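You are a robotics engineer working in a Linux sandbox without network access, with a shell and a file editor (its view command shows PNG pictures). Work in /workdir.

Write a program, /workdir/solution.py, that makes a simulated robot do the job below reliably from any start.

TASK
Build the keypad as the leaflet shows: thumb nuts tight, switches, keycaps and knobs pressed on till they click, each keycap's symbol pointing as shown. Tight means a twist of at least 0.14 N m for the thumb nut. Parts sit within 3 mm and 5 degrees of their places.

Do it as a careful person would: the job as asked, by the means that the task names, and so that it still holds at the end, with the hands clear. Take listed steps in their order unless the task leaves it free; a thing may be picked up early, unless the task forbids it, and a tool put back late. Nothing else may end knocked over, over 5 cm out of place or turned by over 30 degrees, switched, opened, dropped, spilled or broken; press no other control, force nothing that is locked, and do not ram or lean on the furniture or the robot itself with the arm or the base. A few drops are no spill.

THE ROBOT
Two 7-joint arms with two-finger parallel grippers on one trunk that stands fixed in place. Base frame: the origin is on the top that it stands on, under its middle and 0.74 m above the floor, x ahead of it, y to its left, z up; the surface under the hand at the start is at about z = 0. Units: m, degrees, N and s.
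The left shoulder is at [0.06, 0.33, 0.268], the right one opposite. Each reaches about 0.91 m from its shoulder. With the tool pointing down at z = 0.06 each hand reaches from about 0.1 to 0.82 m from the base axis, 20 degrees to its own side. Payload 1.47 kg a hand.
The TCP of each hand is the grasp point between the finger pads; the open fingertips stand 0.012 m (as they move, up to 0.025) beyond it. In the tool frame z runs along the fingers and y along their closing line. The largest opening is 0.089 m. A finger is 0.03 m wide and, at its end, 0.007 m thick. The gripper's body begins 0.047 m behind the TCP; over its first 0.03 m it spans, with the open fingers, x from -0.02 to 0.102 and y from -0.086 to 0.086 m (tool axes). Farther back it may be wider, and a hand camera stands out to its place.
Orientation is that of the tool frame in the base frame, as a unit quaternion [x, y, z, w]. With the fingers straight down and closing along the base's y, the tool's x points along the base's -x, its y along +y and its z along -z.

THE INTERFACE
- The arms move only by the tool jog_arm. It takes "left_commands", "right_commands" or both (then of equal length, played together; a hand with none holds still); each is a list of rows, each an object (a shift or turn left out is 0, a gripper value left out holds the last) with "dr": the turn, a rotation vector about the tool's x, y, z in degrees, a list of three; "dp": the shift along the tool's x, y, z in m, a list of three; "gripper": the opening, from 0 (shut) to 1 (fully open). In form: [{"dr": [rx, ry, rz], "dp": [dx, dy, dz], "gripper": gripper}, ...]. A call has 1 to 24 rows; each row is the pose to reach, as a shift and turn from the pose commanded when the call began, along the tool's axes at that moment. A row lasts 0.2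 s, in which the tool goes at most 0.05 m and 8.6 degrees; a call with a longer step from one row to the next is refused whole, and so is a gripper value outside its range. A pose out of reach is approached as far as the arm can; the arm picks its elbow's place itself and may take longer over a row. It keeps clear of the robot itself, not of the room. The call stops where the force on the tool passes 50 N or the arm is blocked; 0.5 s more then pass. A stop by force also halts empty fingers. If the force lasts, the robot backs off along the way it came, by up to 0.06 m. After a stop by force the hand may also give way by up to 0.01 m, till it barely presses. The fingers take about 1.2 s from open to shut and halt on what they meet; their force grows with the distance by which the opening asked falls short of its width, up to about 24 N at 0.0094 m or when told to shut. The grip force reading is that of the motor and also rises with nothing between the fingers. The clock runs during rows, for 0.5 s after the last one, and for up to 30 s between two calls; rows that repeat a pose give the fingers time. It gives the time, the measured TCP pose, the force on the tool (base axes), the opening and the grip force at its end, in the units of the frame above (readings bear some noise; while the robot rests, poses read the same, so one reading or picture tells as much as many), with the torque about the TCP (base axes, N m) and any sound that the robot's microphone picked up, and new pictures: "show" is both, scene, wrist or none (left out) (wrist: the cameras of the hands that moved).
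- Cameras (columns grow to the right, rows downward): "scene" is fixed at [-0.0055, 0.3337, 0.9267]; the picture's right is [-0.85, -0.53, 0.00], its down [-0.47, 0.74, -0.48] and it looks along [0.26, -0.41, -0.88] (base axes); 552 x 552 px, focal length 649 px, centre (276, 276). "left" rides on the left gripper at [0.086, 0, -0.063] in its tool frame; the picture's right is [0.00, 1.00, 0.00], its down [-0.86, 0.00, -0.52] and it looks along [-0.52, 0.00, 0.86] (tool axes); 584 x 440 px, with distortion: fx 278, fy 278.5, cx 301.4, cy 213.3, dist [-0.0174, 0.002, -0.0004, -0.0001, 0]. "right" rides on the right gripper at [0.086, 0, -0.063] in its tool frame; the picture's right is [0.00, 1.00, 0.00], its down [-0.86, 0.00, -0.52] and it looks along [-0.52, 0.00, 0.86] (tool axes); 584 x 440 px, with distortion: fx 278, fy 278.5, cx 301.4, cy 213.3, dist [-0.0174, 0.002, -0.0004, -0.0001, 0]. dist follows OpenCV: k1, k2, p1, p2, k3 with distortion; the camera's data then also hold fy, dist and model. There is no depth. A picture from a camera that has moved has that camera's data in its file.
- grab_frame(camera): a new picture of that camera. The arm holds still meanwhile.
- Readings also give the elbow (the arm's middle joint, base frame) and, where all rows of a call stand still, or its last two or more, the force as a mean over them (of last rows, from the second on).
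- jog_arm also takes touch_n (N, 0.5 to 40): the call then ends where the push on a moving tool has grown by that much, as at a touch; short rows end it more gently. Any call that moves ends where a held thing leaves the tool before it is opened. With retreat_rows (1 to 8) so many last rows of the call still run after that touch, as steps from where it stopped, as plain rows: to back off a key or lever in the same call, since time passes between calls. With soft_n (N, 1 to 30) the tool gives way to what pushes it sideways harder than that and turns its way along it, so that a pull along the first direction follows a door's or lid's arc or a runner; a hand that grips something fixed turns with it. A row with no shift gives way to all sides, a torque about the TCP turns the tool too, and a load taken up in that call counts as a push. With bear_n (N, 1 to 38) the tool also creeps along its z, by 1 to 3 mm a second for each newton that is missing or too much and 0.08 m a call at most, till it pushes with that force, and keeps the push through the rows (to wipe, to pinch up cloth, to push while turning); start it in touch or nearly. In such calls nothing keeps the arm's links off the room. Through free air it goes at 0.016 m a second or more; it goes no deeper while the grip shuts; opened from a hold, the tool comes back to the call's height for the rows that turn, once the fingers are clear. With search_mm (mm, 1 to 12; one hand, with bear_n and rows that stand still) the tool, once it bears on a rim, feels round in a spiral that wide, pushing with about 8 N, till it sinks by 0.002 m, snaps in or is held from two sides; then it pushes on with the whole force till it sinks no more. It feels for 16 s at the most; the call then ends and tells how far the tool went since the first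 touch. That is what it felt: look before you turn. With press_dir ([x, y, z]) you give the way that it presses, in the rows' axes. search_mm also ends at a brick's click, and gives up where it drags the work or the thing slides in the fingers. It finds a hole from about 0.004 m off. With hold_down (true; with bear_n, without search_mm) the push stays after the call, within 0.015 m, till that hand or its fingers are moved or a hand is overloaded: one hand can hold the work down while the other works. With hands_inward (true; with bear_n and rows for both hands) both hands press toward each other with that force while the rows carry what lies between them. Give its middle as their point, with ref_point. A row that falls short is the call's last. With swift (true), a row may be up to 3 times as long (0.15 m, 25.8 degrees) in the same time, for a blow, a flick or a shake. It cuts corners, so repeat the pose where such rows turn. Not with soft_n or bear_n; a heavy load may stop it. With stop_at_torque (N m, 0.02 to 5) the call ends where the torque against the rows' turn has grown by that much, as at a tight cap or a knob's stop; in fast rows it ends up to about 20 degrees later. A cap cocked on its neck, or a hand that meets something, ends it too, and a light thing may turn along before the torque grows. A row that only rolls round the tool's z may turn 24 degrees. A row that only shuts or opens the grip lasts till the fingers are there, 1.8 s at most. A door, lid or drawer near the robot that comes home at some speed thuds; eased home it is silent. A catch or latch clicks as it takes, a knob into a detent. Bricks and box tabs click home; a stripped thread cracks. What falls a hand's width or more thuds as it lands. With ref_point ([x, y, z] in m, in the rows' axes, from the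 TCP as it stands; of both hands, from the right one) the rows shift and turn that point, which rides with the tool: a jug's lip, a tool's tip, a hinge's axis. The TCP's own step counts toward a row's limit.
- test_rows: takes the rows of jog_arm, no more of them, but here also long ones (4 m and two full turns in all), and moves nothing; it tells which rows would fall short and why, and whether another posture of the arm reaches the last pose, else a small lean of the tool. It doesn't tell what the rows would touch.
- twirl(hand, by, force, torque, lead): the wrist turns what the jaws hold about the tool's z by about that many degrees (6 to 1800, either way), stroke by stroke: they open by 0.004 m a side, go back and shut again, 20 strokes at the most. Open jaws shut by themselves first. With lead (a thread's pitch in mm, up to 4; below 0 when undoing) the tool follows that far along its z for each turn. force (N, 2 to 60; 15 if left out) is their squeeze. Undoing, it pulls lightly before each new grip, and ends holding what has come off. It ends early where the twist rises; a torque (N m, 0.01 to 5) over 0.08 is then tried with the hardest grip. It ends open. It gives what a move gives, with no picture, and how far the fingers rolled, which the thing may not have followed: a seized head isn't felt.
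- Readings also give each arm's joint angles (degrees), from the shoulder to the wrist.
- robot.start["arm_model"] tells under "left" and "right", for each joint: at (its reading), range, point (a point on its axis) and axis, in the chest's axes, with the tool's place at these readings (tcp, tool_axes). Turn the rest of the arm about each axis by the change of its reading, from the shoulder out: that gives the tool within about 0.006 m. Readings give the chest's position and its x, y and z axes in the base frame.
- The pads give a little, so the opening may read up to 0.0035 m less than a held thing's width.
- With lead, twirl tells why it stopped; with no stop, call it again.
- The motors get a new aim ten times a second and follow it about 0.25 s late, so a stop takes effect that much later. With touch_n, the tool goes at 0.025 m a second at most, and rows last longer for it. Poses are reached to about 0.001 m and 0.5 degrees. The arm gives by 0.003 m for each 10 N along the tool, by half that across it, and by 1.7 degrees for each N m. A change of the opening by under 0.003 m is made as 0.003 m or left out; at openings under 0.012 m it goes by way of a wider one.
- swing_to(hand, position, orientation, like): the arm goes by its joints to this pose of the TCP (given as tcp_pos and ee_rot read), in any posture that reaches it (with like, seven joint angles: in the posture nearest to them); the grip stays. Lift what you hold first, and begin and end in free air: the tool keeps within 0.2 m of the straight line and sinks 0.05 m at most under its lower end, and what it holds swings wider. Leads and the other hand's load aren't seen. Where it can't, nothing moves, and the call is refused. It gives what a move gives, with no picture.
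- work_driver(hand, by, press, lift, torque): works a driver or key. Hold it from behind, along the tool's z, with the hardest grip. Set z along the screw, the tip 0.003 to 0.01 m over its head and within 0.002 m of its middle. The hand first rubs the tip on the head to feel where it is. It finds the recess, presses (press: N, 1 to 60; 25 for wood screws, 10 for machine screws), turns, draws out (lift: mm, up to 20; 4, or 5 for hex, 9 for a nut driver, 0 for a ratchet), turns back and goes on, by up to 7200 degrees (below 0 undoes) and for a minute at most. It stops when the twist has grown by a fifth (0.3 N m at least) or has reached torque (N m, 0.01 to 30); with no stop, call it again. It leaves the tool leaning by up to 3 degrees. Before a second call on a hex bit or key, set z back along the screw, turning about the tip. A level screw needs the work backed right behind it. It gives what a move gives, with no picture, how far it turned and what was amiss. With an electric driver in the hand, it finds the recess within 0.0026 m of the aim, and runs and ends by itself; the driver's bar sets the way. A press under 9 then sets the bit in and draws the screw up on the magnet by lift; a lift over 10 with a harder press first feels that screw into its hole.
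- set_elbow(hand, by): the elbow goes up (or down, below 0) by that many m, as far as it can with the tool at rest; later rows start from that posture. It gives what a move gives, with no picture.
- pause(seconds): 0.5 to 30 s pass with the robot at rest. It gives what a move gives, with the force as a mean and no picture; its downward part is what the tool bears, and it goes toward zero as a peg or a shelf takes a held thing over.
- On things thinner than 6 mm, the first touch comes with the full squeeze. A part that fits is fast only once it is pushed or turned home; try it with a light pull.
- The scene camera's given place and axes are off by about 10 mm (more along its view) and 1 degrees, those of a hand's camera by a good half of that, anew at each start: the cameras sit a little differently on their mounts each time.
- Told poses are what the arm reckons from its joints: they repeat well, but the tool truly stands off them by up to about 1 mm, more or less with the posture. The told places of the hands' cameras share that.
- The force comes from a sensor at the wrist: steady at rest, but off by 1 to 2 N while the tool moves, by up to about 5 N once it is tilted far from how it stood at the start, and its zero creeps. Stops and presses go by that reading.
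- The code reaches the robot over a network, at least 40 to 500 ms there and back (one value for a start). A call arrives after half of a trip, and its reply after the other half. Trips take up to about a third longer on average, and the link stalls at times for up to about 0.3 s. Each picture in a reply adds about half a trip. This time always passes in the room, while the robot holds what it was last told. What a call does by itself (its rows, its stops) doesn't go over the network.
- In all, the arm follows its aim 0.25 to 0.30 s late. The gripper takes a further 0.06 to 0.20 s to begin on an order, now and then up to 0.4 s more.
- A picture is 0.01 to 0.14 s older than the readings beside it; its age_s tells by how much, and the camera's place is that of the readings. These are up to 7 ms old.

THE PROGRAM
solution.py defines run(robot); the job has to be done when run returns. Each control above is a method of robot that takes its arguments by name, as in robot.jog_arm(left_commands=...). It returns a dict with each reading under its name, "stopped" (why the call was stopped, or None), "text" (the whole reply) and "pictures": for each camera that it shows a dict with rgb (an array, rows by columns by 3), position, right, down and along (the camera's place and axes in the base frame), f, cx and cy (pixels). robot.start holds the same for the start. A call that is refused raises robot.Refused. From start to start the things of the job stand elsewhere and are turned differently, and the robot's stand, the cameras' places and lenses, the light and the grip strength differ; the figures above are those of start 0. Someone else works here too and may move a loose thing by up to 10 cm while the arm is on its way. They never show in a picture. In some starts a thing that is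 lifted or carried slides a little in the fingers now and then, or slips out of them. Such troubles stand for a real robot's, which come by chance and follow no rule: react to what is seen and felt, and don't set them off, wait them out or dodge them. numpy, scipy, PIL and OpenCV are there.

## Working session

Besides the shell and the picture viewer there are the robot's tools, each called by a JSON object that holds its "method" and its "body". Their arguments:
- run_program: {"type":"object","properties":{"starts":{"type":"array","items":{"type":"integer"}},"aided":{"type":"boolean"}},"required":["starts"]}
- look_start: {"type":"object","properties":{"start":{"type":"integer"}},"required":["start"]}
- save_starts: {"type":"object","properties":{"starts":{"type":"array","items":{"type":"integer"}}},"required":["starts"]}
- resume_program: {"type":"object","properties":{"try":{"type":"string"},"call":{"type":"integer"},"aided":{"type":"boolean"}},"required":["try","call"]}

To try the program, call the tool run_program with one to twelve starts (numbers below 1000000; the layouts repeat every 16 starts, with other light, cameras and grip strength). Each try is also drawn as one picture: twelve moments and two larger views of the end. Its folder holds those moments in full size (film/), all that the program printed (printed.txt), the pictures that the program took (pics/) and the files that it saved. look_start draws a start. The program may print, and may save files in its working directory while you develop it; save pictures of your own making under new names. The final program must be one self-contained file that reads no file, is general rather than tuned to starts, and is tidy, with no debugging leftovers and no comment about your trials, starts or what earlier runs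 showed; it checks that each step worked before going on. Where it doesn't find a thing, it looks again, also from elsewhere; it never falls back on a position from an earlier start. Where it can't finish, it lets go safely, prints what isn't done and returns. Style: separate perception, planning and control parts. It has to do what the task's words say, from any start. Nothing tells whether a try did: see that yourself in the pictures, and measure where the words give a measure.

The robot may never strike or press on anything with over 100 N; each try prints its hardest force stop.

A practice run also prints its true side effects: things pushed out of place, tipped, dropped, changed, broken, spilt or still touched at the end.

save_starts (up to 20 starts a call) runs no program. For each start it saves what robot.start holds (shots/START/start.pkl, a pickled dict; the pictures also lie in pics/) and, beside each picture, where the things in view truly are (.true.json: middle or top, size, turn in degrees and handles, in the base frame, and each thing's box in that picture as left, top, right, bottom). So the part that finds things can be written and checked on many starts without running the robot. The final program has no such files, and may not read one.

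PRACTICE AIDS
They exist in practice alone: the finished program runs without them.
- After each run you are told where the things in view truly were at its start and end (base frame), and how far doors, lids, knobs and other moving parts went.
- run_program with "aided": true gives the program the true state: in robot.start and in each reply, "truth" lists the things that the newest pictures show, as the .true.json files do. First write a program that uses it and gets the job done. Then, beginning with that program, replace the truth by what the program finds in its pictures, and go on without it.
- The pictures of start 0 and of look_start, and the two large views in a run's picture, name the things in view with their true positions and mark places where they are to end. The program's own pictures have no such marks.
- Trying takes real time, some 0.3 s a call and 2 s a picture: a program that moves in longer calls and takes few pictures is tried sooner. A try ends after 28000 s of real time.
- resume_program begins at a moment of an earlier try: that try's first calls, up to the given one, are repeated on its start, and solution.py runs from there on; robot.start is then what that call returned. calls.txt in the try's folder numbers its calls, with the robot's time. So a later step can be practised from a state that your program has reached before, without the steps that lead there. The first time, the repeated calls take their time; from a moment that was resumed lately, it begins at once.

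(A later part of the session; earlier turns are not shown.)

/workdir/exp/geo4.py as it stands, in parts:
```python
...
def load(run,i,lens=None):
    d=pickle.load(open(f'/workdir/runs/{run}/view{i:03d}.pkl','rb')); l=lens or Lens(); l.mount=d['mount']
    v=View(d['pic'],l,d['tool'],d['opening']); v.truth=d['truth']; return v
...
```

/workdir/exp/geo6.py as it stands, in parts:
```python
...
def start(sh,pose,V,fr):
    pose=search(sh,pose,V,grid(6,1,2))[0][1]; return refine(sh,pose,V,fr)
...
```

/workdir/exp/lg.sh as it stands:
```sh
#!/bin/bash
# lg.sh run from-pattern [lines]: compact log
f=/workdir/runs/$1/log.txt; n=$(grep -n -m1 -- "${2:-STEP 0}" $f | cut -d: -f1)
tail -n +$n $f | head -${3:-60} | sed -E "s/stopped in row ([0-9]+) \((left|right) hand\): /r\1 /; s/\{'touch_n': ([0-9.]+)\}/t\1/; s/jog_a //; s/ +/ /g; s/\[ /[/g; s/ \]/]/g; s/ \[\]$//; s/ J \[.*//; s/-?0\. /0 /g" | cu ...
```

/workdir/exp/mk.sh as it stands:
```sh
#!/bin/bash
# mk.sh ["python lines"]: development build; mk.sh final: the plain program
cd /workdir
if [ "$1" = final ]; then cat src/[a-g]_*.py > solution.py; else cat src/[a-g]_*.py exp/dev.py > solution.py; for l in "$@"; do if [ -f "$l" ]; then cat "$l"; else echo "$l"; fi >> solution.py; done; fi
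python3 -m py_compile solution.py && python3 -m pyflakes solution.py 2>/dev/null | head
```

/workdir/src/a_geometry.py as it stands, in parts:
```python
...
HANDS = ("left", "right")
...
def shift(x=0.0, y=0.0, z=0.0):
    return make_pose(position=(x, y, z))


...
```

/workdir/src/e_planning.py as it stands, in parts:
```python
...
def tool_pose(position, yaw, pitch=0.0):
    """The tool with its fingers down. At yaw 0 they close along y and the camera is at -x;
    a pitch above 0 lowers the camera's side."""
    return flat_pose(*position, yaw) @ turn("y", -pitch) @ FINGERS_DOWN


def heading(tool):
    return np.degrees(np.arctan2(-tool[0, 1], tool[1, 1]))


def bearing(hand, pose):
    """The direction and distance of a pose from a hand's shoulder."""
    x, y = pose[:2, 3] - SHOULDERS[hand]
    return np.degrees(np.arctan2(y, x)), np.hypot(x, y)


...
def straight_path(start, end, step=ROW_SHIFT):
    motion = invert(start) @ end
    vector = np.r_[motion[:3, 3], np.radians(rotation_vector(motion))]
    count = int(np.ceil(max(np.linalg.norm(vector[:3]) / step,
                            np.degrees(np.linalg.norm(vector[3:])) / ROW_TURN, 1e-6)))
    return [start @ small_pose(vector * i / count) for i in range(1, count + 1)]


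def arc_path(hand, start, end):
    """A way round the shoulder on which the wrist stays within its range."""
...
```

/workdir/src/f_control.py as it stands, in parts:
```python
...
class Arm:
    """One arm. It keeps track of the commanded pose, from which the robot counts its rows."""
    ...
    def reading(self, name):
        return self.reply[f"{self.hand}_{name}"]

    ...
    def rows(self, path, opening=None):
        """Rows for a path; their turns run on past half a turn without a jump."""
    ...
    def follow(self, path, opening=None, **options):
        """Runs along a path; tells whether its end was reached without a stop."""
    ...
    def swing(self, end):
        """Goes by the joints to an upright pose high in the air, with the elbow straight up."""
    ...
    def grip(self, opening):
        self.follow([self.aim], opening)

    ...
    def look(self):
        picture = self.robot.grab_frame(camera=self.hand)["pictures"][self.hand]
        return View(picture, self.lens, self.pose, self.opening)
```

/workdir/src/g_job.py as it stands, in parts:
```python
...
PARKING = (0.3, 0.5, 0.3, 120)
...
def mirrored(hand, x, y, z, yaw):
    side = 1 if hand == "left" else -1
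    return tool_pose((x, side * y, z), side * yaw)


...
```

```bash
cd /workdir && exp/lg.sh 024_start10 "^\[233" 14 260; echo; exp/lg.sh 024_start1 "STEP 1" 200 170 | grep -v short | head -90
```

```text
[233 394s v54] short right hand would fall short: (row 16: the arm would meet the robot's body; short by 0.003 m and 1.0 degrees; no clear posture reac
[234 394s v54] short right hand would fall short: (row 17: the arm would meet the robot's body; short by 0.018 m and 0.0 degrees; no clear posture reac
[235 394s v54] short right hand would fall short: (row 24: the arm would meet the robot's body; short by 0.005 m and 0.0 degrees; no clear posture reac
[236 394s v54] short right hand would fall short: (row 18: the arm would meet the robot's body; short by 0.021 m and 0.0 degrees; no clear posture reac
[240 402s v55] closer nut True sup 0.69 d [0.04 0.17 0.02 0 0 0.] z -0.3 col 0.94 true d[0.22 -0.08 0.77] yaw -77.0 tilt 0
[242 404s v55] r {} z 67.9 F [0.1, 0.2, -0.1] w 35.7 ['right hand out of reach, approached as far as the arm can: row 1 (row 1: joint 2, 4 at its end (1 is at the shoulder); short by 0.02 m and 0.0 degrees)']
[242 404s v55] SETBACK the arm was stopped on a short move
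[246 411s v55] swing r {} z 220.7 F [0.1, -0.3, 0.3] w 35.7
[299 464s v71] track True sup 0.82 d [0.35 0.32 0.36 0.08] z -0.3
[299 464s v71] inspect nut none
[299 464s v71] SURVEY 3 cpu 13 views 16 case [304.01 -127.46 -0.29 -89.39] missing {} odd
[303 480s v71] short right hand would fall short: (row 9: joint 2, 4 at its end (1 is at the shoulder); short by 0.038 m and 0.0 degrees; another postu
[304 480s v71] short right hand would fall short: (row 9: joint 2, 4 at its end (1 is at the shoulder); short by 0.038 m and 0.0 degrees; another postu
[305 480s v71] short right hand would fall short: (row 9: joint 2, 4 at its end (1 is at the shoulder); short by 0.038 m and 0.0 degrees; another postu

[55 61s v15] STEP 1 lay_in ('weight', 0, 0) call 55
[59 90s v15] CHOOSE weight [135.72 132.68 -0.41 128.51] left fit cost 0.7 head 129 wrist 198 tilt 0 open 40 spin 180
[63 96s v16] closer weight True sup 0.84 d [0 -0.31 0.86 0 0 0.09] z 0.5 col 1.00 true d[0.03 0.13 0.65] yaw 129.0 tilt 0
[66 98s v17] closer weight True sup 0.72 d [-0.2 0.42 -0.05 0 0 0.03] z 0.4 col 1.00 true d[0.24 0.55 0.7] yaw 129.0 tilt 0
[67 101s v17] l t4 z 29.6 F [0.0, 0.0, -0.2] w 40.5
[69 102s v18] inhand weight rest sup 0.73 d(tool) [-0.36 -0.17 0.] [0 0 0.2] true d[0.5 0.23 0.7] yaw 129.0 tilt 0
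[74 108s v19] inhand weight air sup 0.87 d(tool) [-0.1 0.2 0.06] [-0.12 -0.54 -0.46] true d[0.12 -0.43 0.86] yaw 90.0 tilt 0
[74 108s v19] track True sup 0.64 d [-0.39 0.42 -0.59 -0.02] z -0.1
[75 111s v19] l t3 z 45.0 F [0.1, -0.2, -1.6] w 26.0 part [0.54 0.28 15.84 0 -0.16 -179.92] ['r8 touch']
[78 113s v20] inspect weight [-0.15 0.37 -0.84 0.28 0.32 0.25] sup 0.86 col 1.00 true d[0.83 -0.56 1.08] yaw 90.0 tilt 0
[78 113s v20] STEP 2 lay_in ('board', 0, 0) call 78
[79 113s v20] CHOOSE board [349.82 185.31 -0.47 31.84] left fit cost 0.9 head 32 wrist 52 tilt 0 open 52 spin 0
[83 117s v21] closer board True sup 0.89 d [0.52 0.35 -0.53 0 0 -0.02] z -1.0 col 1.00 true d[-0.08 0.12 1.91] yaw 32.0 tilt 0
[86 119s v22] closer board True sup 0.85 d [0.16 -0.18 0.3 0 0 -0.01] z -0.7 col 0.94 true d[-0.31 0.19 1.6] yaw 32.0 tilt 0
[87 122s v22] l t4 z 31.0 F [0.2, -0.2, -0.2] w 51.7
[89 124s v23] inhand board rest sup 0.90 d(tool) [-0.04 0.12 -0.09] [-0.06 -0.07 0.3] true d[0.44 -0.38 1.43] yaw 32.0 tilt 0
[94 135s v24] inhand board air sup 0.34 d(tool) [0.48 0.53 0.56] [2.43 0.56 0.34] true d[0.99 -0.53 -5.38] yaw -92.0 tilt 7
[96 137s v24] l {} z 81.6 F [0.2, -0.1, -0.2] w 15.2 part [-0.74 -44.08 49.03 -2.36 0.33 -0.49] ['r3 the held thing left the tool']
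[96 137s v24] SETBACK the board slipped out of the fingers
[100 144s v24] swing l {} z 219.9 F [0.1, -0.1, -0.2] w 0.0
[152 200s v40] track True sup 0.50 d [0.36 -0.2 0.1 0.03] z -0.0
[152 200s v40] inspect board none
[152 200s v40] SURVEY 2 cpu 13 views 16 case [348.62 -54.93 -0.04 -89.72] missing {} odd [('board', array([358.97, -77.77, 19.62, 0 , 0 , -172.72])), ('plate', array([451
[155 216s v40] swing r {} z 220.4 F [-0.5, 0.3, 0.1] w 88.7
[156 216s v40] CHOOSE board [358.97 -77.77 19.62 -172.72] right move cost 4.5 head -173 wrist 143 tilt 0 open 52 spin 0
[160 222s v41] closer board True sup 0.88 d [-0.42 0.31 -0.02 0 0 0.09] z 19.6 col 0.67 true d[0.57 0.02 1.3] yaw -173.0 tilt 0
[163 224s v42] closer board True sup 0.80 d [-0.13 -0.27 0.28 0 0 -0.02] z 19.9 col 0.70 true d[0.48 -0.26 1.02] yaw -173.0 tilt 0
[164 226s v42] r t4 z 51.6 F [-0.6, -0.3, -0.4] w 52.1
[166 228s v43] inhand board rest sup 0.89 d(tool) [-0.06 0.32 -0.59] [-0.19 0.07 0.33] true d[0.58 -0.5 0.43] yaw -173.0 tilt 0
[171 236s v43] r t2 z 31.5 F [-0.7, -0.1, 1.2] w 38.0 part [-226.03 -11.85 -0.24 0.2 0.17 -45.06] ['r8 touch']
[173 238s v43] SET DOWN board [335.65 171.02 0 0 0 -134.79] 
[174 238s v43] CHOOSE board [335.65 171.02 0 -134.79] right fit cost 0.5 head -135 wrist 163 tilt 0 open 52 spin 0
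[178 241s v44] closer board True sup 0.87 d [0.89 0.24 -0.54 0 0 -0.08] z -0.5 col 0.70 true d[-0.19 -0.22 1.44] yaw -135.0 tilt 0
[181 243s v45] closer board True sup 0.80 d [-0.37 -0.15 0.53 0 0 -0.01] z -0.0 col 0.68 true d[-0.34 -0.58 0.91] yaw -135.0 tilt 0
[182 246s v45] r t4 z 32.3 F [-0.6, 0.2, 0.3] w 52.8
[184 247s v46] inhand board rest sup 0.91 d(tool) [-0.23 0.08 0.46] [-0.26 0.01 -0.02] true d[-0.19 0.57 1.33] yaw -135.0 tilt 0
[188 251s v47] inhand board air sup 0.91 d(tool) [-0.47 -0.01 1.71] [0.14 -2.23 0.16] true d[0.86 0.5 0.95] yaw -90.0 tilt 3
[191 253s v48] inhand board air sup 0.91 d(tool) [-0.02 0.05 0.08] [-0.31 -0.05 -0.03] true d[-0.25 0.19 1.25] yaw -90.0 tilt 3
[192 255s v48] track True sup 0.76 d [0.05 0.34 -0.05 0.04] z -0.1
[193 259s v48] r t3 z 52.4 F [-0.7, 0.1, 0.9] w 38.0 part [-0.12 0.35 19.63 0.19 0.09 0.05] ['r12 touch']
[196 261s v49] inspect board [0.04 -0.2 -0.45 0.3 0.22 0.07] sup 0.85 col 0.97 true d[1.29 0.05 1.44] yaw -90.0 tilt 0
[196 261s v49] STEP 3 lay_in ('plate', 0, 0) call 196
[197 261s v49] CHOOSE plate [451.39 -149.02 14.1 -90.85] right fit cost 0.1 head -91 wrist 244 tilt 0 open 72 spin 0
[201 266s v50] closer plate True sup 0.89 d [0.35 0.58 0.09 0 0 0.18] z 14.2 col 0.89 true d[0.04 0.38 0.31] yaw -91.0 tilt 0
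[204 268s v51] closer plate True sup 0.86 d [0.24 0.12 0.23 0 0 0.01] z 14.4 col 0.90 true d[-0.08 0.62 0.08] yaw -91.0 tilt 0
[205 271s v51] r t4 z 34.5 F [-0.8, -0.2, 0.1] w 71.6
[207 273s v52] inhand plate rest sup 0.94 d(tool) [0.13 0.02 0.14] [-0.03 0.15 -0.02] true d[0.48 0.54 0.22] yaw -91.0 tilt 0
[211 276s v53] inhand plate air sup 0.93 d(tool) [0.09 -0.02 -0.02] [0.02 0.01 0.02] true d[0.03 0.68 0.9] yaw -90.0 tilt 0
[214 278s v54] inhand plate air sup 0.93 d(tool) [-0.01 0.02 0.] [-0.02 -0.01 0.] true d[0.39 0.06 -0.4] yaw -90.0 tilt 0
[215 279s v54] track True sup 0.62 d [-0.13 0.68 -0.35 0.23] z -0.4
[216 282s v54] r t3 z 54.2 F [-0.5, -0.2, -0.3] w 58.0 part [0.35 -0.46 34.23 -0.06 -0.09 0.1] ['r9 touch']
[217 283s v54] r t7 z 44.1 F [-3.4, 0.7, 3.7] w 58.0 part [-0.72 -0.25 24.14 -0.06 0.4 0.1]
[220 286s v55] inspect plate [-0.86 -0.39 0.67 -0.09 0.06 0.08] sup 0.93 col 0.94 true d[0.76 -0.02 -0.74] yaw -90.0 tilt 0
[220 286s v55] STEP 4 g None call 220
[251 321s v63] swing l {} z 219.7 F [-0.2, 0.1, -0.5] w 88.3
[275 345s v71] track True sup 0.70 d [-0.1 -0.58 0.44 -0.04] z 0.0
[275 345s v71] SURVEY 3 cpu 10 views 16 case [349.05 -54.75 0 -89.5] missing {} odd
[275 345s v71] STEP 5 start_nut ('nut', -84, 0) call 275
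[280 359s v71] CHOOSE nut [170.88 -182.61 -0.03 -0.] right fit cost 2.0 head 120 wrist 67 tilt 0 open 36 spin 60
[284 366s v72] closer nut True sup 0.62 d [-0.17 0.29 0.38 0 0 0.] z 0.3 col 1.00 true d[0.29 0.32 0.16] yaw -31.0 tilt 0
[287 369s v73] closer nut True sup 0.54 d [0.02 -1. 0.58 0 0 0.] z 0.9 col 0.92 true d[0.27 1.32 -0.42] yaw -31.0 tilt 0
[288 372s v73] r t4 z 29.7 F [-0.4, 0.0, 0.4] w 35.2
[290 373s v74] inhand nut rest sup 0.71 d(tool) [0.05 0 -0.] [0 0 -0.] true d[0.25 1.32 -0.42] yaw -31.0 tilt 0
[295 378s v75] inhand nut air sup 0.78 d(tool) [-0.77 0.14 0.46] [-0.47 -0.45 0.] true d[0.53 -0.23 -0.47] yaw -61.0 tilt 0
[295 378s v75] track True sup 0.98 d [-0.5 0.67 -0.2 0.11] z -0.2
[296 380s v75] r t3 z 63.0 F [-0.6, -0.3, 0.1] w 21.7 part [-83.56 0.92 33.95 -0.07 0.04 60.04] ['r5 touch']
[297 382s v75] r t7 z 60.6 F [-0.6, 0.0, 0.3] w 21.3 part [-83.66 0.82 31.55 -0.07 0.04 60.2] ['r3 touch']
[298 441s v75] twirl r {'by': 900.0, 'torque': 0.2} z 58.7 F [-0.8, 0.1, -0.1] w 32.5 ['fingers rolled: 890.0', 'strokes: 6']
[302 446s v75] swing r {} z 219.6 F [-0.8, -0.1, 0.1] w 32.5
[306 449s v76] track True sup 0.98 d [-0.04 0.4 -0.14 -0.45] z -0.3
[306 449s v76] inspect nut [0.42 0.07 2.44 0 0 0.] sup 0.74 col 0.97 true d[0.03 -0.38 0.4] yaw 119.0 tilt 0
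[308 452s v76] r t4 z 57.7 F [-0.9, -0.3, -0.5] w 32.5
[309 512s v76] twirl r {'by': 870.8530099776053, 'torque': 0.2} z 56.2 F [-0.6, -0.4, 0.1] w 33.6 ['fingers rolled: 871.0', 'strokes: 6']
[314 516s v77] track True sup 0.98 d [-0.01 -0.54 0.11 0.23] z -0.2
[314 516s v77] inspect nut [0.51 -0.08 0.63 0 0 0.] sup 0.75 col 0.97 true d[0.07 0.7 0.1] yaw -36.0 tilt 0
[314 516s v77] STEP 6 start_nut ('nut', 84, 0) call 314
[315 516s v77] CHOOSE nut [115.37 -184.13 0.3 -0.] right fit cost 3.3 head -30 wrist 261 tilt 0 open 36 spin 30
[320 526s v78] closer nut True sup 0.52 d [-1.05 0.32 0.17 0 0 -0.] z 0.5 col 1.00 true d[0.67 -0.18 0.03] yaw 94.0 tilt 0
[322 528s v78] r {} z 74.0 F [-0.8, 0.0, 0.2] w 35.5 ['right hand out of reach, approached as far as the arm can: row 1 (row 1: joint 2, 4 at its end (1 is at the shoulde
[323 529s v78] r {} z 113.1 F [-0.9, 0.6, -0.6] w 35.5 ['the right forearm leant on something, up to 7 N']
[326 534s v78] swing r {} z 219.6 F [-0.9, -0.3, -0.3] w 35.5
[378 586s v94] track True sup 0.68 d [0.09 -0.1 -0.3 -0.07] z -0.5
[378 586s v94] inspect nut none
[378 586s v94] SURVEY 4 cpu 11 views 16 case [349.48 -54.28 -0.53 -89.68] missing {} odd
[387 602s v94] CHOOSE nut [115.87 -184.08 0.89 0.] right fit cost 3.8 head -180 wrist 111 tilt 0 open 36 spin -180
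[397 610s v94] r {} z 84.9 F [-0.8, -0.5, 0.5] w 88.7 ['the right forearm leant on something, up to 148 N', 'stops so far: 1', 'r15 the arm was blocked (forearm on someth
[397 610s v94] SETBACK the arm was stopped on its way
[398 610s v94] r {} z 125.3 F [-0.6, 0.5, 0.0] w 88.7 ['stops so far: 1']
[400 613s v94] r {} z 219.6 F [-0.4, 0.1, -0.1] w 88.7 ['stops so far: 1']
[401 615s v94] swing r {} z 219.9 F [-0.6, 0.0, 0.4] w 88.7 ['stops so far: 1']
```

```bash
cd /workdir && grep -n "leant\|blocked" runs/024_start1/log.txt | cut -c1-400; ls runs/024_start1 | grep -v "view\|step"; ls runs/024_start1/film; sed -n '320,324p;395,398p' runs/024_start1/calls.txt | cut -c1-300; cat runs/024_start1/printed.txt | head
```

```text
82:[322 528s v78]    jog_a r {} z 74.0 F [-0.8, 0.0, 0.2] w 35.5  ['right hand out of reach, approached as far as the arm can: row 1 (row 1: joint 2, 4 at its end (1 is at the shoulder); short by 0.024 m and 0.0 degrees)', 'the right forearm leant on something, up to 8 N']
84:[323 529s v78]    jog_a r {} z 113.1 F [-0.9, 0.6, -0.6] w 35.5  ['the right forearm leant on something, up to 7 N']
103:[397 610s v94]    jog_a r {} z 84.9 F [-0.8, -0.5, 0.5] w 88.7  ['the right forearm leant on something, up to 148 N', 'stops so far: 1', 'stopped in row 15 (right hand): the arm was blocked (forearm on something outside)']
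147:[475 693s v111]    jog_a r {} z 72.3 F [-0.9, 0.1, -0.5] w 35.2  ['right hand out of reach, approached as far as the arm can: row 1 (row 1: joint 2, 4 at its end (1 is at the shoulder); short by 0.026 m and 0.0 degrees)', 'the right forearm leant on something, up to 20 N', 'stops so far: 1']
149:[476 694s v111]    jog_a r {} z 112.3 F [-0.8, -0.3, -0.2] w 35.2  ['the right forearm leant on something, up to 20 N', 'stops so far: 1']
calls.txt
film
film.png
log.txt
pics
printed.txt
solution.py
survey1.pkl
survey2.pkl
survey3.pkl
survey4.pkl
survey5.pkl
00_0s.png
01_25s.png
02_50s.png
03_90s.png
04_116s.png
05_149s.png
06_190s.png
07_239s.png
08_297s.png
09_373s.png
10_570s.png
11_699s.png
320 526.1 s grab_frame
321 527.3 s jog_arm
322 528.2 s jog_arm
323 529.0 s jog_arm
324 529.4 s test_rows
395 604.4 s test_rows
396 604.6 s test_rows
397 609.6 s jog_arm
398 610.5 s jog_arm
Trying again, as the board slipped out of the fingers.
Trying again, as the arm was stopped on a short move.
Trying again, as the arm was stopped on its way.
Trying again, as the arm was stopped on a short move.
Not done: a thumb nut, tightening the thumb nuts, a switch, a switch, a switch, a switch, a switch, a switch, a red keycap, a green keycap, a yellow keycap, a white keycap, a blue keycap, a purple keycap, a knob, a knob
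```

View /workdir/runs/024_start1/film.png

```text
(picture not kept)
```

```bash
cd /workdir && python3 - <<'EOF'
import pickle,numpy as np
d=pickle.load(open('shots/1/start.pkl','rb')) if __import__('os').path.exists('shots/1/start.pkl') else None
print(d['arm_model']['right']); print(d['arm_model']['left']['joints'] if 'joints' in d['arm_model']['left'] else d['arm_model']['left'])
EOF
cat > exp/m31.py <<'EOF'
def run(robot):
    f=open('log.txt','w')
    A={h:Arm(robot,h) for h in HANDS}
    def short(r): return [l[:260] for l in r['text'].split('\n') if not l.startswith(('left_','right_','chest','t:','left joints','right joints'))]
    def test(a,T):
        P=arc_path(a.hand,a.aim,shift(z=0.22-T[2,3])@T)+straight_path(shift(z=0.22-T[2,3])@T,T)
        picks=np.unique(np.linspace(len(P)-1,0,24).round().astype(int))
        t=robot.test_rows(**a.rows([P[i] for i in picks]))['text']; print(a.hand,T[:3,3],heading(T).round(),re.sub(r'\s+',' ',t)[:230],file=f,flush=True)
    l,r=A['left'],A['right']
    l.swing(tool_pose((0.3,0.3,0.22),180))
    for p in ((0.0,0.0),(0.03,-0.12),(0.06,0.0),(0.085,0),(0.01,0.088)): test(l,tool_pose((*p,0.03),90))
    l.follow(arc_path('left',l.aim,mirrored('left',*PARKING)))
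    r.swing(tool_pose((0.3,-0.2,0.22),180))
    r.follow(arc_path('right',r.aim,tool_pose((0.135,-0.135,0.09),180)))
    for i in range(12):
        T=tool_pose((0.135-0.002*i,-0.135-0.005*i,0.09),180)
        r.follow([T]); print(i,bearing('right',T),r.reading('joint angles'),r.reading('elbow'),short(r.reply),file=f,flush=True)
        if 'leant' in r.reply['text'] or i==0:
            cv2.imwrite(f's{i}.png',robot.grab_frame(camera='scene')['pictures']['scene']['rgb'][:,:,::-1])
            if i: break
EOF
exp/mk.sh exp/m31.py
```

```text
{'at': [-63.2, -31.17, 44.34, 120.95, 21.37, 82.99, 153.94], 'range': [[-175.0, 175.0], [-116.0, 118.0], [-175.0, 175.0], [-3.0, 181.0], [-175.0, 175.0], [-95.0, 178.0], [-175.0, 175.0]], 'point': [[0.06, -0.33, 0.0], [0.06, -0.33, 0.0], [-0.0084, -0.1947, 0.2507], [0.0389, -0.2068, 0.2702], [0.3646, -0.3345, 0.2998], [0.3646, -0.3345, 0.2998], [0.4329, -0.3679, 0.2028]], 'axis': [[0.0, 0.0, 1.0], [0.8926, 0.4509, 0.0], [-0.2334, 0.4619, 0.8557], [0.3686, 0.8563, -0.3617], [0.8917, -0.4357, -0.1226], [0.439, 0.8985, -0.0002], [-0.0006, 0.0001, -1.0]], 'slides': [False, False, False, False, False, False, False], 'tcp': [0.4328, -0.3678, 0.053], 'tool_axes': [[-1.0, -0.0004, 0.0006], [-0.0004, 1.0, 0.0001], [-0.0006, 0.0001, -1.0]]}
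{'at': [30.83, 9.24, 9.87, 87.26, -1.54, 83.66, -139.24], 'range': [[-175.0, 175.0], [-116.0, 118.0], [-175.0, 175.0], [-3.0, 181.0], [-175.0, 175.0], [-95.0, 178.0], [-175.0, 175.0]], 'point': [[0.06, 0.33, 0.0], [0.06, 0.33, 0.0], [0.1004, 0.3059, 0.2892], [0.1396, 0.272, 0.2809], [0.4054, 0.0458, 0.3199], [0.4054, 0.0458, 0.3199], [0.4629, -0.0039, 0.2229]], 'axis': [[0.0, 0.0, -1.0], [0.5125, 0.8587, 0.0], [-0.1379, 0.0823, -0.987], [0.6503, 0.7592, -0.0275], [-0.7528, 0.6488, 0.1109], [0.6528, 0.7575, -0.0008], [0.001, 0.0003, 1.0]], 'slides': [False, False, False, False, False, False, False], 'tcp': [0.4627, -0.0039, 0.0731], 'tool_axes': [[-1.0, -0.0002, 0.001], [-0.0002, 1.0, -0.0003], [-0.001, -0.0003, -1.0]]}
```

{"method": "run_program", "body": {"starts": [1]}}

```text
start 1: the program ran to its end; ended at 23 s after 22 calls; force stops 0; side effects: none; picture: runs/025_start1/film.png
truly, at the start (base frame, m): keypad case middle [0.349, -0.055, 0.017], turned -90.0 degrees; brass weight middle [0.136, 0.133, 0.005], turned 129.0 degrees; circuit board middle [0.35, 0.186, 0.01], turned 32.0 degrees; switch plate middle [0.452, -0.149, 0.016], turned -91.0 degrees; thumb nut middle [0.171, -0.182, 0.007], turned -31.0 degrees; thumb nut middle [0.115, -0.184, 0.007], turned 94.0 degrees; key switch middle [0.209, -0.004, 0.008], turned 88.0 degrees; key switch middle [0.085, -0.001, 0.008], turned 20.0 degrees; key switch middle [0.089, 0.206, 0.008], turned 60.0 degrees; key switch middle [0.122, -0.139, 0.008], turned -74.0 degrees; key switch middle [0.162, 0.023, 0.008], turned 57.0 degrees; key switch middle [0.206, 0.093, 0.008], turned -30.0 degrees; red keycap middle [0.074, -0.185, 0.006], turned 25.0 degrees; green keycap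 middle [0.236, 0.054, 0.006], turned 71.0 degrees; yellow keycap middle [0.354, -0.345, 0.006], turned 15.0 degrees; white keycap middle [0.205, -0.055, 0.006], turned 165.0 degrees
truly, at the end (base frame, m): keypad case middle [0.349, -0.055, 0.017], turned -90.0 degrees; brass weight middle [0.136, 0.133, 0.005], turned 129.0 degrees; circuit board middle [0.35, 0.186, 0.01], turned 32.0 degrees; switch plate middle [0.452, -0.149, 0.016], turned -91.0 degrees; thumb nut middle [0.171, -0.182, 0.007], turned -31.0 degrees; thumb nut middle [0.115, -0.184, 0.007], turned 94.0 degrees; key switch middle [0.209, -0.004, 0.008], turned 88.0 degrees; key switch middle [0.085, -0.001, 0.008], turned 20.0 degrees; key switch middle [0.089, 0.206, 0.008], turned 60.0 degrees; key switch middle [0.122, -0.139, 0.008], turned -74.0 degrees; key switch middle [0.162, 0.023, 0.008], turned 57.0 degrees; key switch middle [0.206, 0.093, 0.008], turned -30.0 degrees; red keycap middle [0.074, -0.185, 0.006], turned 25.0 degrees; green keycap middle [0.236, 0.054, 0.006], turned 71.0 degrees; yellow keycap middle [0.354, -0.345, 0.006], turned 15.0 degrees; white keycap middle [0.205, -0.055, 0.006], turned 165.0 degrees
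```

```bash
cd /workdir && cat runs/025*/log.txt; ls runs/025*
```

```text
left [0.   0.   0.03] 90.0 left hand would fall short: row 12, 13, 14, 15, 16, 17, 18 (row 12: the arm would meet the robot's body; short by 0.017 m and 3.0 degrees; no clear posture reaches the last pose from here)
left [ 0.03 -0.12  0.03] 90.0 left hand would fall short: row 15, 16, 17, 18 (row 15: the arm would meet the other arm; short by 0.035 m and 5.0 degrees; another posture of the arm reaches the last pose)
left [0.06 0.   0.03] 90.0 left hand would fall short: row 13, 14, 15, 16, 17 (row 13: the arm would meet the robot's body; short by 0.034 m and 0.0 degrees; no clear posture reaches the last pose from here)
left [0.09 0.   0.03] 90.0 left hand would fall short: row 15, 16, 17 (row 15: the arm would meet the robot's body; short by 0.014 m and 0.0 degrees; no clear posture reaches the last pose from here)
left [0.01 0.09 0.03] 90.0 left hand would fall short: row 15, 16, 17 (row 15: the arm would meet the robot's body; short by 0.014 m and 0.0 degrees; no clear posture reaches the last pose from here; it does with the tool turned by [-21.0, -21.0, 0.0] degre
0 (np.float64(68.96248897457819), np.float64(0.2089258241577618)) [51.0, -48.2, 25.2, 177.1, 24.1, 50.8, 52.7] [-0.0752, -0.461, 0.499] []
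1 (np.float64(68.98269912524373), np.float64(0.20354115063052974)) [51.6, -50.1, 25.0, 178.0, 24.2, 51.9, 52.8] [-0.0779, -0.4689, 0.492] []
2 (np.float64(69.00400764811762), np.float64(0.1981565038044424)) [52.4, -52.5, 24.7, 179.0, 24.3, 53.4, 52.9] [-0.082, -0.478, 0.484] []
3 (np.float64(69.0265065786792), np.float64(0.19277188591700814)) [52.9, -54.7, 24.3, 179.8, 24.2, 54.8, 53.0] [-0.0849, -0.485, 0.4759] []
4 (np.float64(69.05029852960517), np.float64(0.18738729946290386)) [53.6, -57.4, 24.1, 180.8, 24.2, 56.6, 53.3] [-0.0879, -0.4948, 0.4659] []
5 (np.float64(69.07549825507883), np.float64(0.18200274723201296)) [53.8, -58.4, 23.9, 181.2, 24.1, 57.2, 53.3] [-0.09, -0.4979, 0.463] ["right hand out of reach, approached as far as the arm can: row 1 (row 1: the arm would meet the robot's body; short by 0.003 m and 0.0 degrees)"]
6 (np.float64(69.10223450116113), np.float64(0.1766182323544203)) [53.8, -58.3, 23.9, 181.1, 24.1, 57.2, 53.3] [-0.09, -0.4979, 0.463] ["right hand out of reach, approached as far as the arm can: row 1 (row 1: the arm would meet the robot's body; short by 0.006 m and 0.0 degrees)"]
7 (np.float64(69.13065220516613), np.float64(0.1712337583538947)) [53.8, -58.3, 23.9, 181.1, 24.1, 57.2, 53.3] [-0.09, -0.4979, 0.463] ["right hand out of reach, approached as far as the arm can: row 1 (row 1: the arm would meet the robot's body; short by 0.014 m and 0.0 degrees)"]
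8 (np.float64(69.16091512332429), np.float64(0.16584932921178788)) [53.8, -58.3, 23.9, 181.1, 24.1, 57.2, 53.3] [-0.09, -0.4979, 0.463] ["right hand out of reach, approached as far as the arm can: row 1 (row 1: the arm would meet the robot's body; short by 0.02 m and 0.0 degrees)"]
9 (np.float64(69.19320898728877), np.float64(0.160464949443796)) [53.8, -58.3, 23.9, 181.1, 24.1, 57.2, 53.3] [-0.09, -0.4979, 0.463] ["right hand out of reach, approached as far as the arm can: row 1 (row 1: the arm would meet the robot's body; short by 0.025 m and 0.0 degrees)"]
10 (np.float64(69.22774531795417), np.float64(0.15508062419270824)) [53.8, -58.3, 23.9, 181.1, 24.1, 57.2, 53.3] [-0.09, -0.4979, 0.463] ["right hand out of reach, approached as far as the arm can: row 1 (row 1: the arm would meet the robot's body; short by 0.03 m and 0.0 degrees)"]
11 (np.float64(69.26476606200303), np.float64(0.1496963593411677)) [53.8, -58.3, 23.9, 181.1, 24.1, 57.3, 53.3] [-0.09, -0.4979, 0.463] ["right hand out of reach, approached as far as the arm can: row 1 (row 1: the arm would meet the robot's body; short by 0.036 m and 0.0 degrees)"]
calls.txt
film
film.png
log.txt
pics
printed.txt
s0.png
solution.py
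```

```bash
cd /workdir && cat > exp/m32.py <<'EOF'
def run(robot):
    f=open('log.txt','w')
    A={h:Arm(robot,h) for h in HANDS}
    l,r=A['left'],A['right']
    r.swing(mirrored('right',*PARKING))
    for op in (0.03,0.089):
      for head in (0,90,180):
        l.swing(tool_pose((0.25,0.1,0.25),head)); l.grip(op)
        for z in (0.03,0.08,0.15,0.25):
            out=[]
            for d in ((1,0),(0.707,0.707),(0,1)):
                P=[tool_pose((0.25,0.1,z),head)]+[tool_pose((d[0]*s,d[1]*s,z),head) for s in 0.22-0.01*np.arange(23)]
                if d[0]==0: P=[tool_pose((0.25,0.1,z),head)]+[tool_pose((0.22-0.01*i,0.1,z),head) for i in range(23)]
                t=robot.test_rows(**l.rows(P))['text']; m=re.findall(r'\(row (\d+): ([^;]*);',t)
                out.append([(round(0.22-0.01*(int(a)-2),2),b[-12:]) for a,b in m][:2])
            print(op,head,z,out,file=f,flush=True)
    l.swing(tool_pose((0.22,0.05,0.12),180)); v=l.look(); cv2.imwrite('s0.png',v.picture['rgb'][:,:,::-1])
    cv2.imwrite('s1.png',robot.grab_frame(camera='scene')['pictures']['scene']['rgb'][:,:,::-1])
EOF
exp/mk.sh exp/m32.py
```

```text
(no output)
```

{"method": "run_program", "body": {"starts": [1], "aided": true}}

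```text
start 1: the program crashed; ended at 43 s after 87 calls; force stops 0; side effects: none; picture: runs/026_start1/film.png
truly, at the start (base frame, m): keypad case middle [0.349, -0.055, 0.017], turned -90.0 degrees; brass weight middle [0.136, 0.133, 0.005], turned 129.0 degrees; circuit board middle [0.35, 0.186, 0.01], turned 32.0 degrees; switch plate middle [0.452, -0.149, 0.016], turned -91.0 degrees; thumb nut middle [0.171, -0.182, 0.007], turned -31.0 degrees; thumb nut middle [0.115, -0.184, 0.007], turned 94.0 degrees; key switch middle [0.209, -0.004, 0.008], turned 88.0 degrees; key switch middle [0.085, -0.001, 0.008], turned 20.0 degrees; key switch middle [0.089, 0.206, 0.008], turned 60.0 degrees; key switch middle [0.122, -0.139, 0.008], turned -74.0 degrees; key switch middle [0.162, 0.023, 0.008], turned 57.0 degrees; key switch middle [0.206, 0.093, 0.008], turned -30.0 degrees; red keycap middle [0.074, -0.185, 0.006], turned 25.0 degrees; green keycap middle [0.236, 0.054, 0.006], turned 71.0 degrees; yellow keycap middle [0.354, -0.345, 0.006], turned 15.0 degrees; white keycap middle [0.205, -0.055, 0.006], turned 165.0 degrees
truly, at the end (base frame, m): keypad case middle [0.349, -0.055, 0.017], turned -90.0 degrees; brass weight middle [0.136, 0.133, 0.005], turned 129.0 degrees; circuit board middle [0.35, 0.186, 0.01], turned 32.0 degrees; switch plate middle [0.452, -0.149, 0.016], turned -91.0 degrees; thumb nut middle [0.171, -0.182, 0.007], turned -31.0 degrees; thumb nut middle [0.115, -0.184, 0.007], turned 94.0 degrees; key switch middle [0.209, -0.004, 0.008], turned 88.0 degrees; key switch middle [0.085, -0.001, 0.008], turned 20.0 degrees; key switch middle [0.089, 0.206, 0.008], turned 60.0 degrees; key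 switch middle [0.122, -0.139, 0.008], turned -74.0 degrees; key switch middle [0.162, 0.023, 0.008], turned 57.0 degrees; key switch middle [0.206, 0.093, 0.008], turned -30.0 degrees; red keycap middle [0.074, -0.185, 0.006], turned 25.0 degrees; green keycap middle [0.236, 0.054, 0.006], turned 71.0 degrees; yellow keycap middle [0.354, -0.345, 0.006], turned 15.0 degrees; white keycap middle [0.205, -0.055, 0.006], turned 165.0 degrees
Traceback (most recent call last):
  File "solution.py", line 2210, in run
    l.swing(tool_pose((0.22,0.05,0.12),180)); v=l.look(); cv2.imwrite('s0.png',v.picture['rgb'][:,:,::-1])
                                                ~~~~~~^^
  File "solution.py", line 2140, in g
    if after: after(r,c,*a,**k)
              ~~~~~^^^^^^^^^^^^
  File "solution.py", line 2146, in _look
    pickle.dump(dict(pic=v.picture,hand=a.hand,tool=v.tool,opening=v.opening,mount=a.lens.mount,grey=a.lens.grey,truth=SPY.truth,n=SPY.n,room=room_state(JOB.room),load=L and (L.part.kind,L.held,L.seen),joints=a.reading('joint angles')),open(f'view{v.index:03d}.pkl','wb'))
                                                                                                                       ^^^^^^^^^
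AttributeError: 'NoneType' object has no attribute 'truth'
```

```bash
cd /workdir && cat runs/026*/log.txt; python3 -c "
import cv2,numpy as np,glob
d=glob.glob('runs/026*')[0]; a=cv2.imread(d+'/s0.png'); b=cv2.resize(cv2.imread(d+'/s1.png'),(440,440)); cv2.imwrite('v/a.png',np.hstack([a,b]))"
```

```text
0.03 0 0.03 [[(0.12, "robot's body")], [(0.08, "robot's body")], []]
0.03 0 0.08 [[(0.1, "robot's body")], [(0.05, "robot's body")], []]
0.03 0 0.15 [[(0.09, "robot's body")], [(0.03, "robot's body")], []]
0.03 0 0.25 [[(0.06, "robot's body")], [(0.04, "robot's body")], []]
0.03 90 0.03 [[(0.09, "robot's body")], [(0.08, "robot's body")], [(0.03, "robot's body")]]
0.03 90 0.08 [[(0.07, "robot's body")], [(0.05, "robot's body")], [(0.01, "robot's body")]]
0.03 90 0.15 [[(0.05, "robot's body")], [(0.04, "robot's body")], []]
0.03 90 0.25 [[(0.03, "robot's body")], [(0.03, "robot's body")], []]
0.03 180 0.03 [[(0.06, "robot's body")], [(0.08, "robot's body")], []]
0.03 180 0.08 [[(0.05, "robot's body")], [(0.05, "robot's body")], []]
0.03 180 0.15 [[(0.03, "robot's body")], [(0.04, "robot's body")], []]
0.03 180 0.25 [[(0.01, "robot's body")], [(0.01, "robot's body")], []]
0.089 0 0.03 [[(0.12, "robot's body")], [(0.09, "robot's body")], [(0.03, "robot's body")]]
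0.089 0 0.08 [[(0.1, "robot's body")], [(0.06, "robot's body")], [(0.0, "robot's body")]]
0.089 0 0.15 [[(0.09, "robot's body")], [(0.03, "robot's body")], []]
0.089 0 0.25 [[(0.06, "robot's body")], [(0.04, "robot's body")], []]
0.089 90 0.03 [[(0.11, "robot's body")], [(0.09, "robot's body")], [(0.03, "robot's body")]]
0.089 90 0.08 [[(0.09, "robot's body")], [(0.06, "robot's body")], [(0.01, "robot's body")]]
0.089 90 0.15 [[(0.07, "robot's body")], [(0.04, "robot's body")], []]
0.089 90 0.25 [[(0.04, "robot's body")], [(0.03, "robot's body")], []]
0.089 180 0.03 [[(0.06, "robot's body")], [(0.09, "robot's body")], [(0.03, "robot's body")]]
0.089 180 0.08 [[(0.05, "robot's body")], [(0.06, "robot's body")], [(0.0, "robot's body")]]
0.089 180 0.15 [[(0.03, "robot's body")], [(0.04, "robot's body")], []]
0.089 180 0.25 [[(0.01, "robot's body")], [(0.01, "robot's body")], []][ WARN:0@0.006] global loadsave.cpp:275 findDecoder imread_('runs/026_start1/s0.png'): can't open/read file: check file path/integrity
[ WARN:0@0.006] global loadsave.cpp:275 findDecoder imread_('runs/026_start1/s1.png'): can't open/read file: check file path/integrity
Traceback (most recent call last):
  File "<string>", line 3, in <module>
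    d=glob.glob('runs/026*')[0]; a=cv2.imread(d+'/s0.png'); b=cv2.resize(cv2.imread(d+'/s1.png'),(440,440)); cv2.imwrite('v/a.png',np.hstack([a,b]))
                                                              ~~~~~~~~~~^^^^^^^^^^^^^^^^^^^^^^^^^^^^^^^^^^^
cv2.error: OpenCV(4.12.0) /io/opencv/modules/imgproc/src/resize.cpp:4208: error: (-215:Assertion failed) !ssize.empty() in function 'resize'
```

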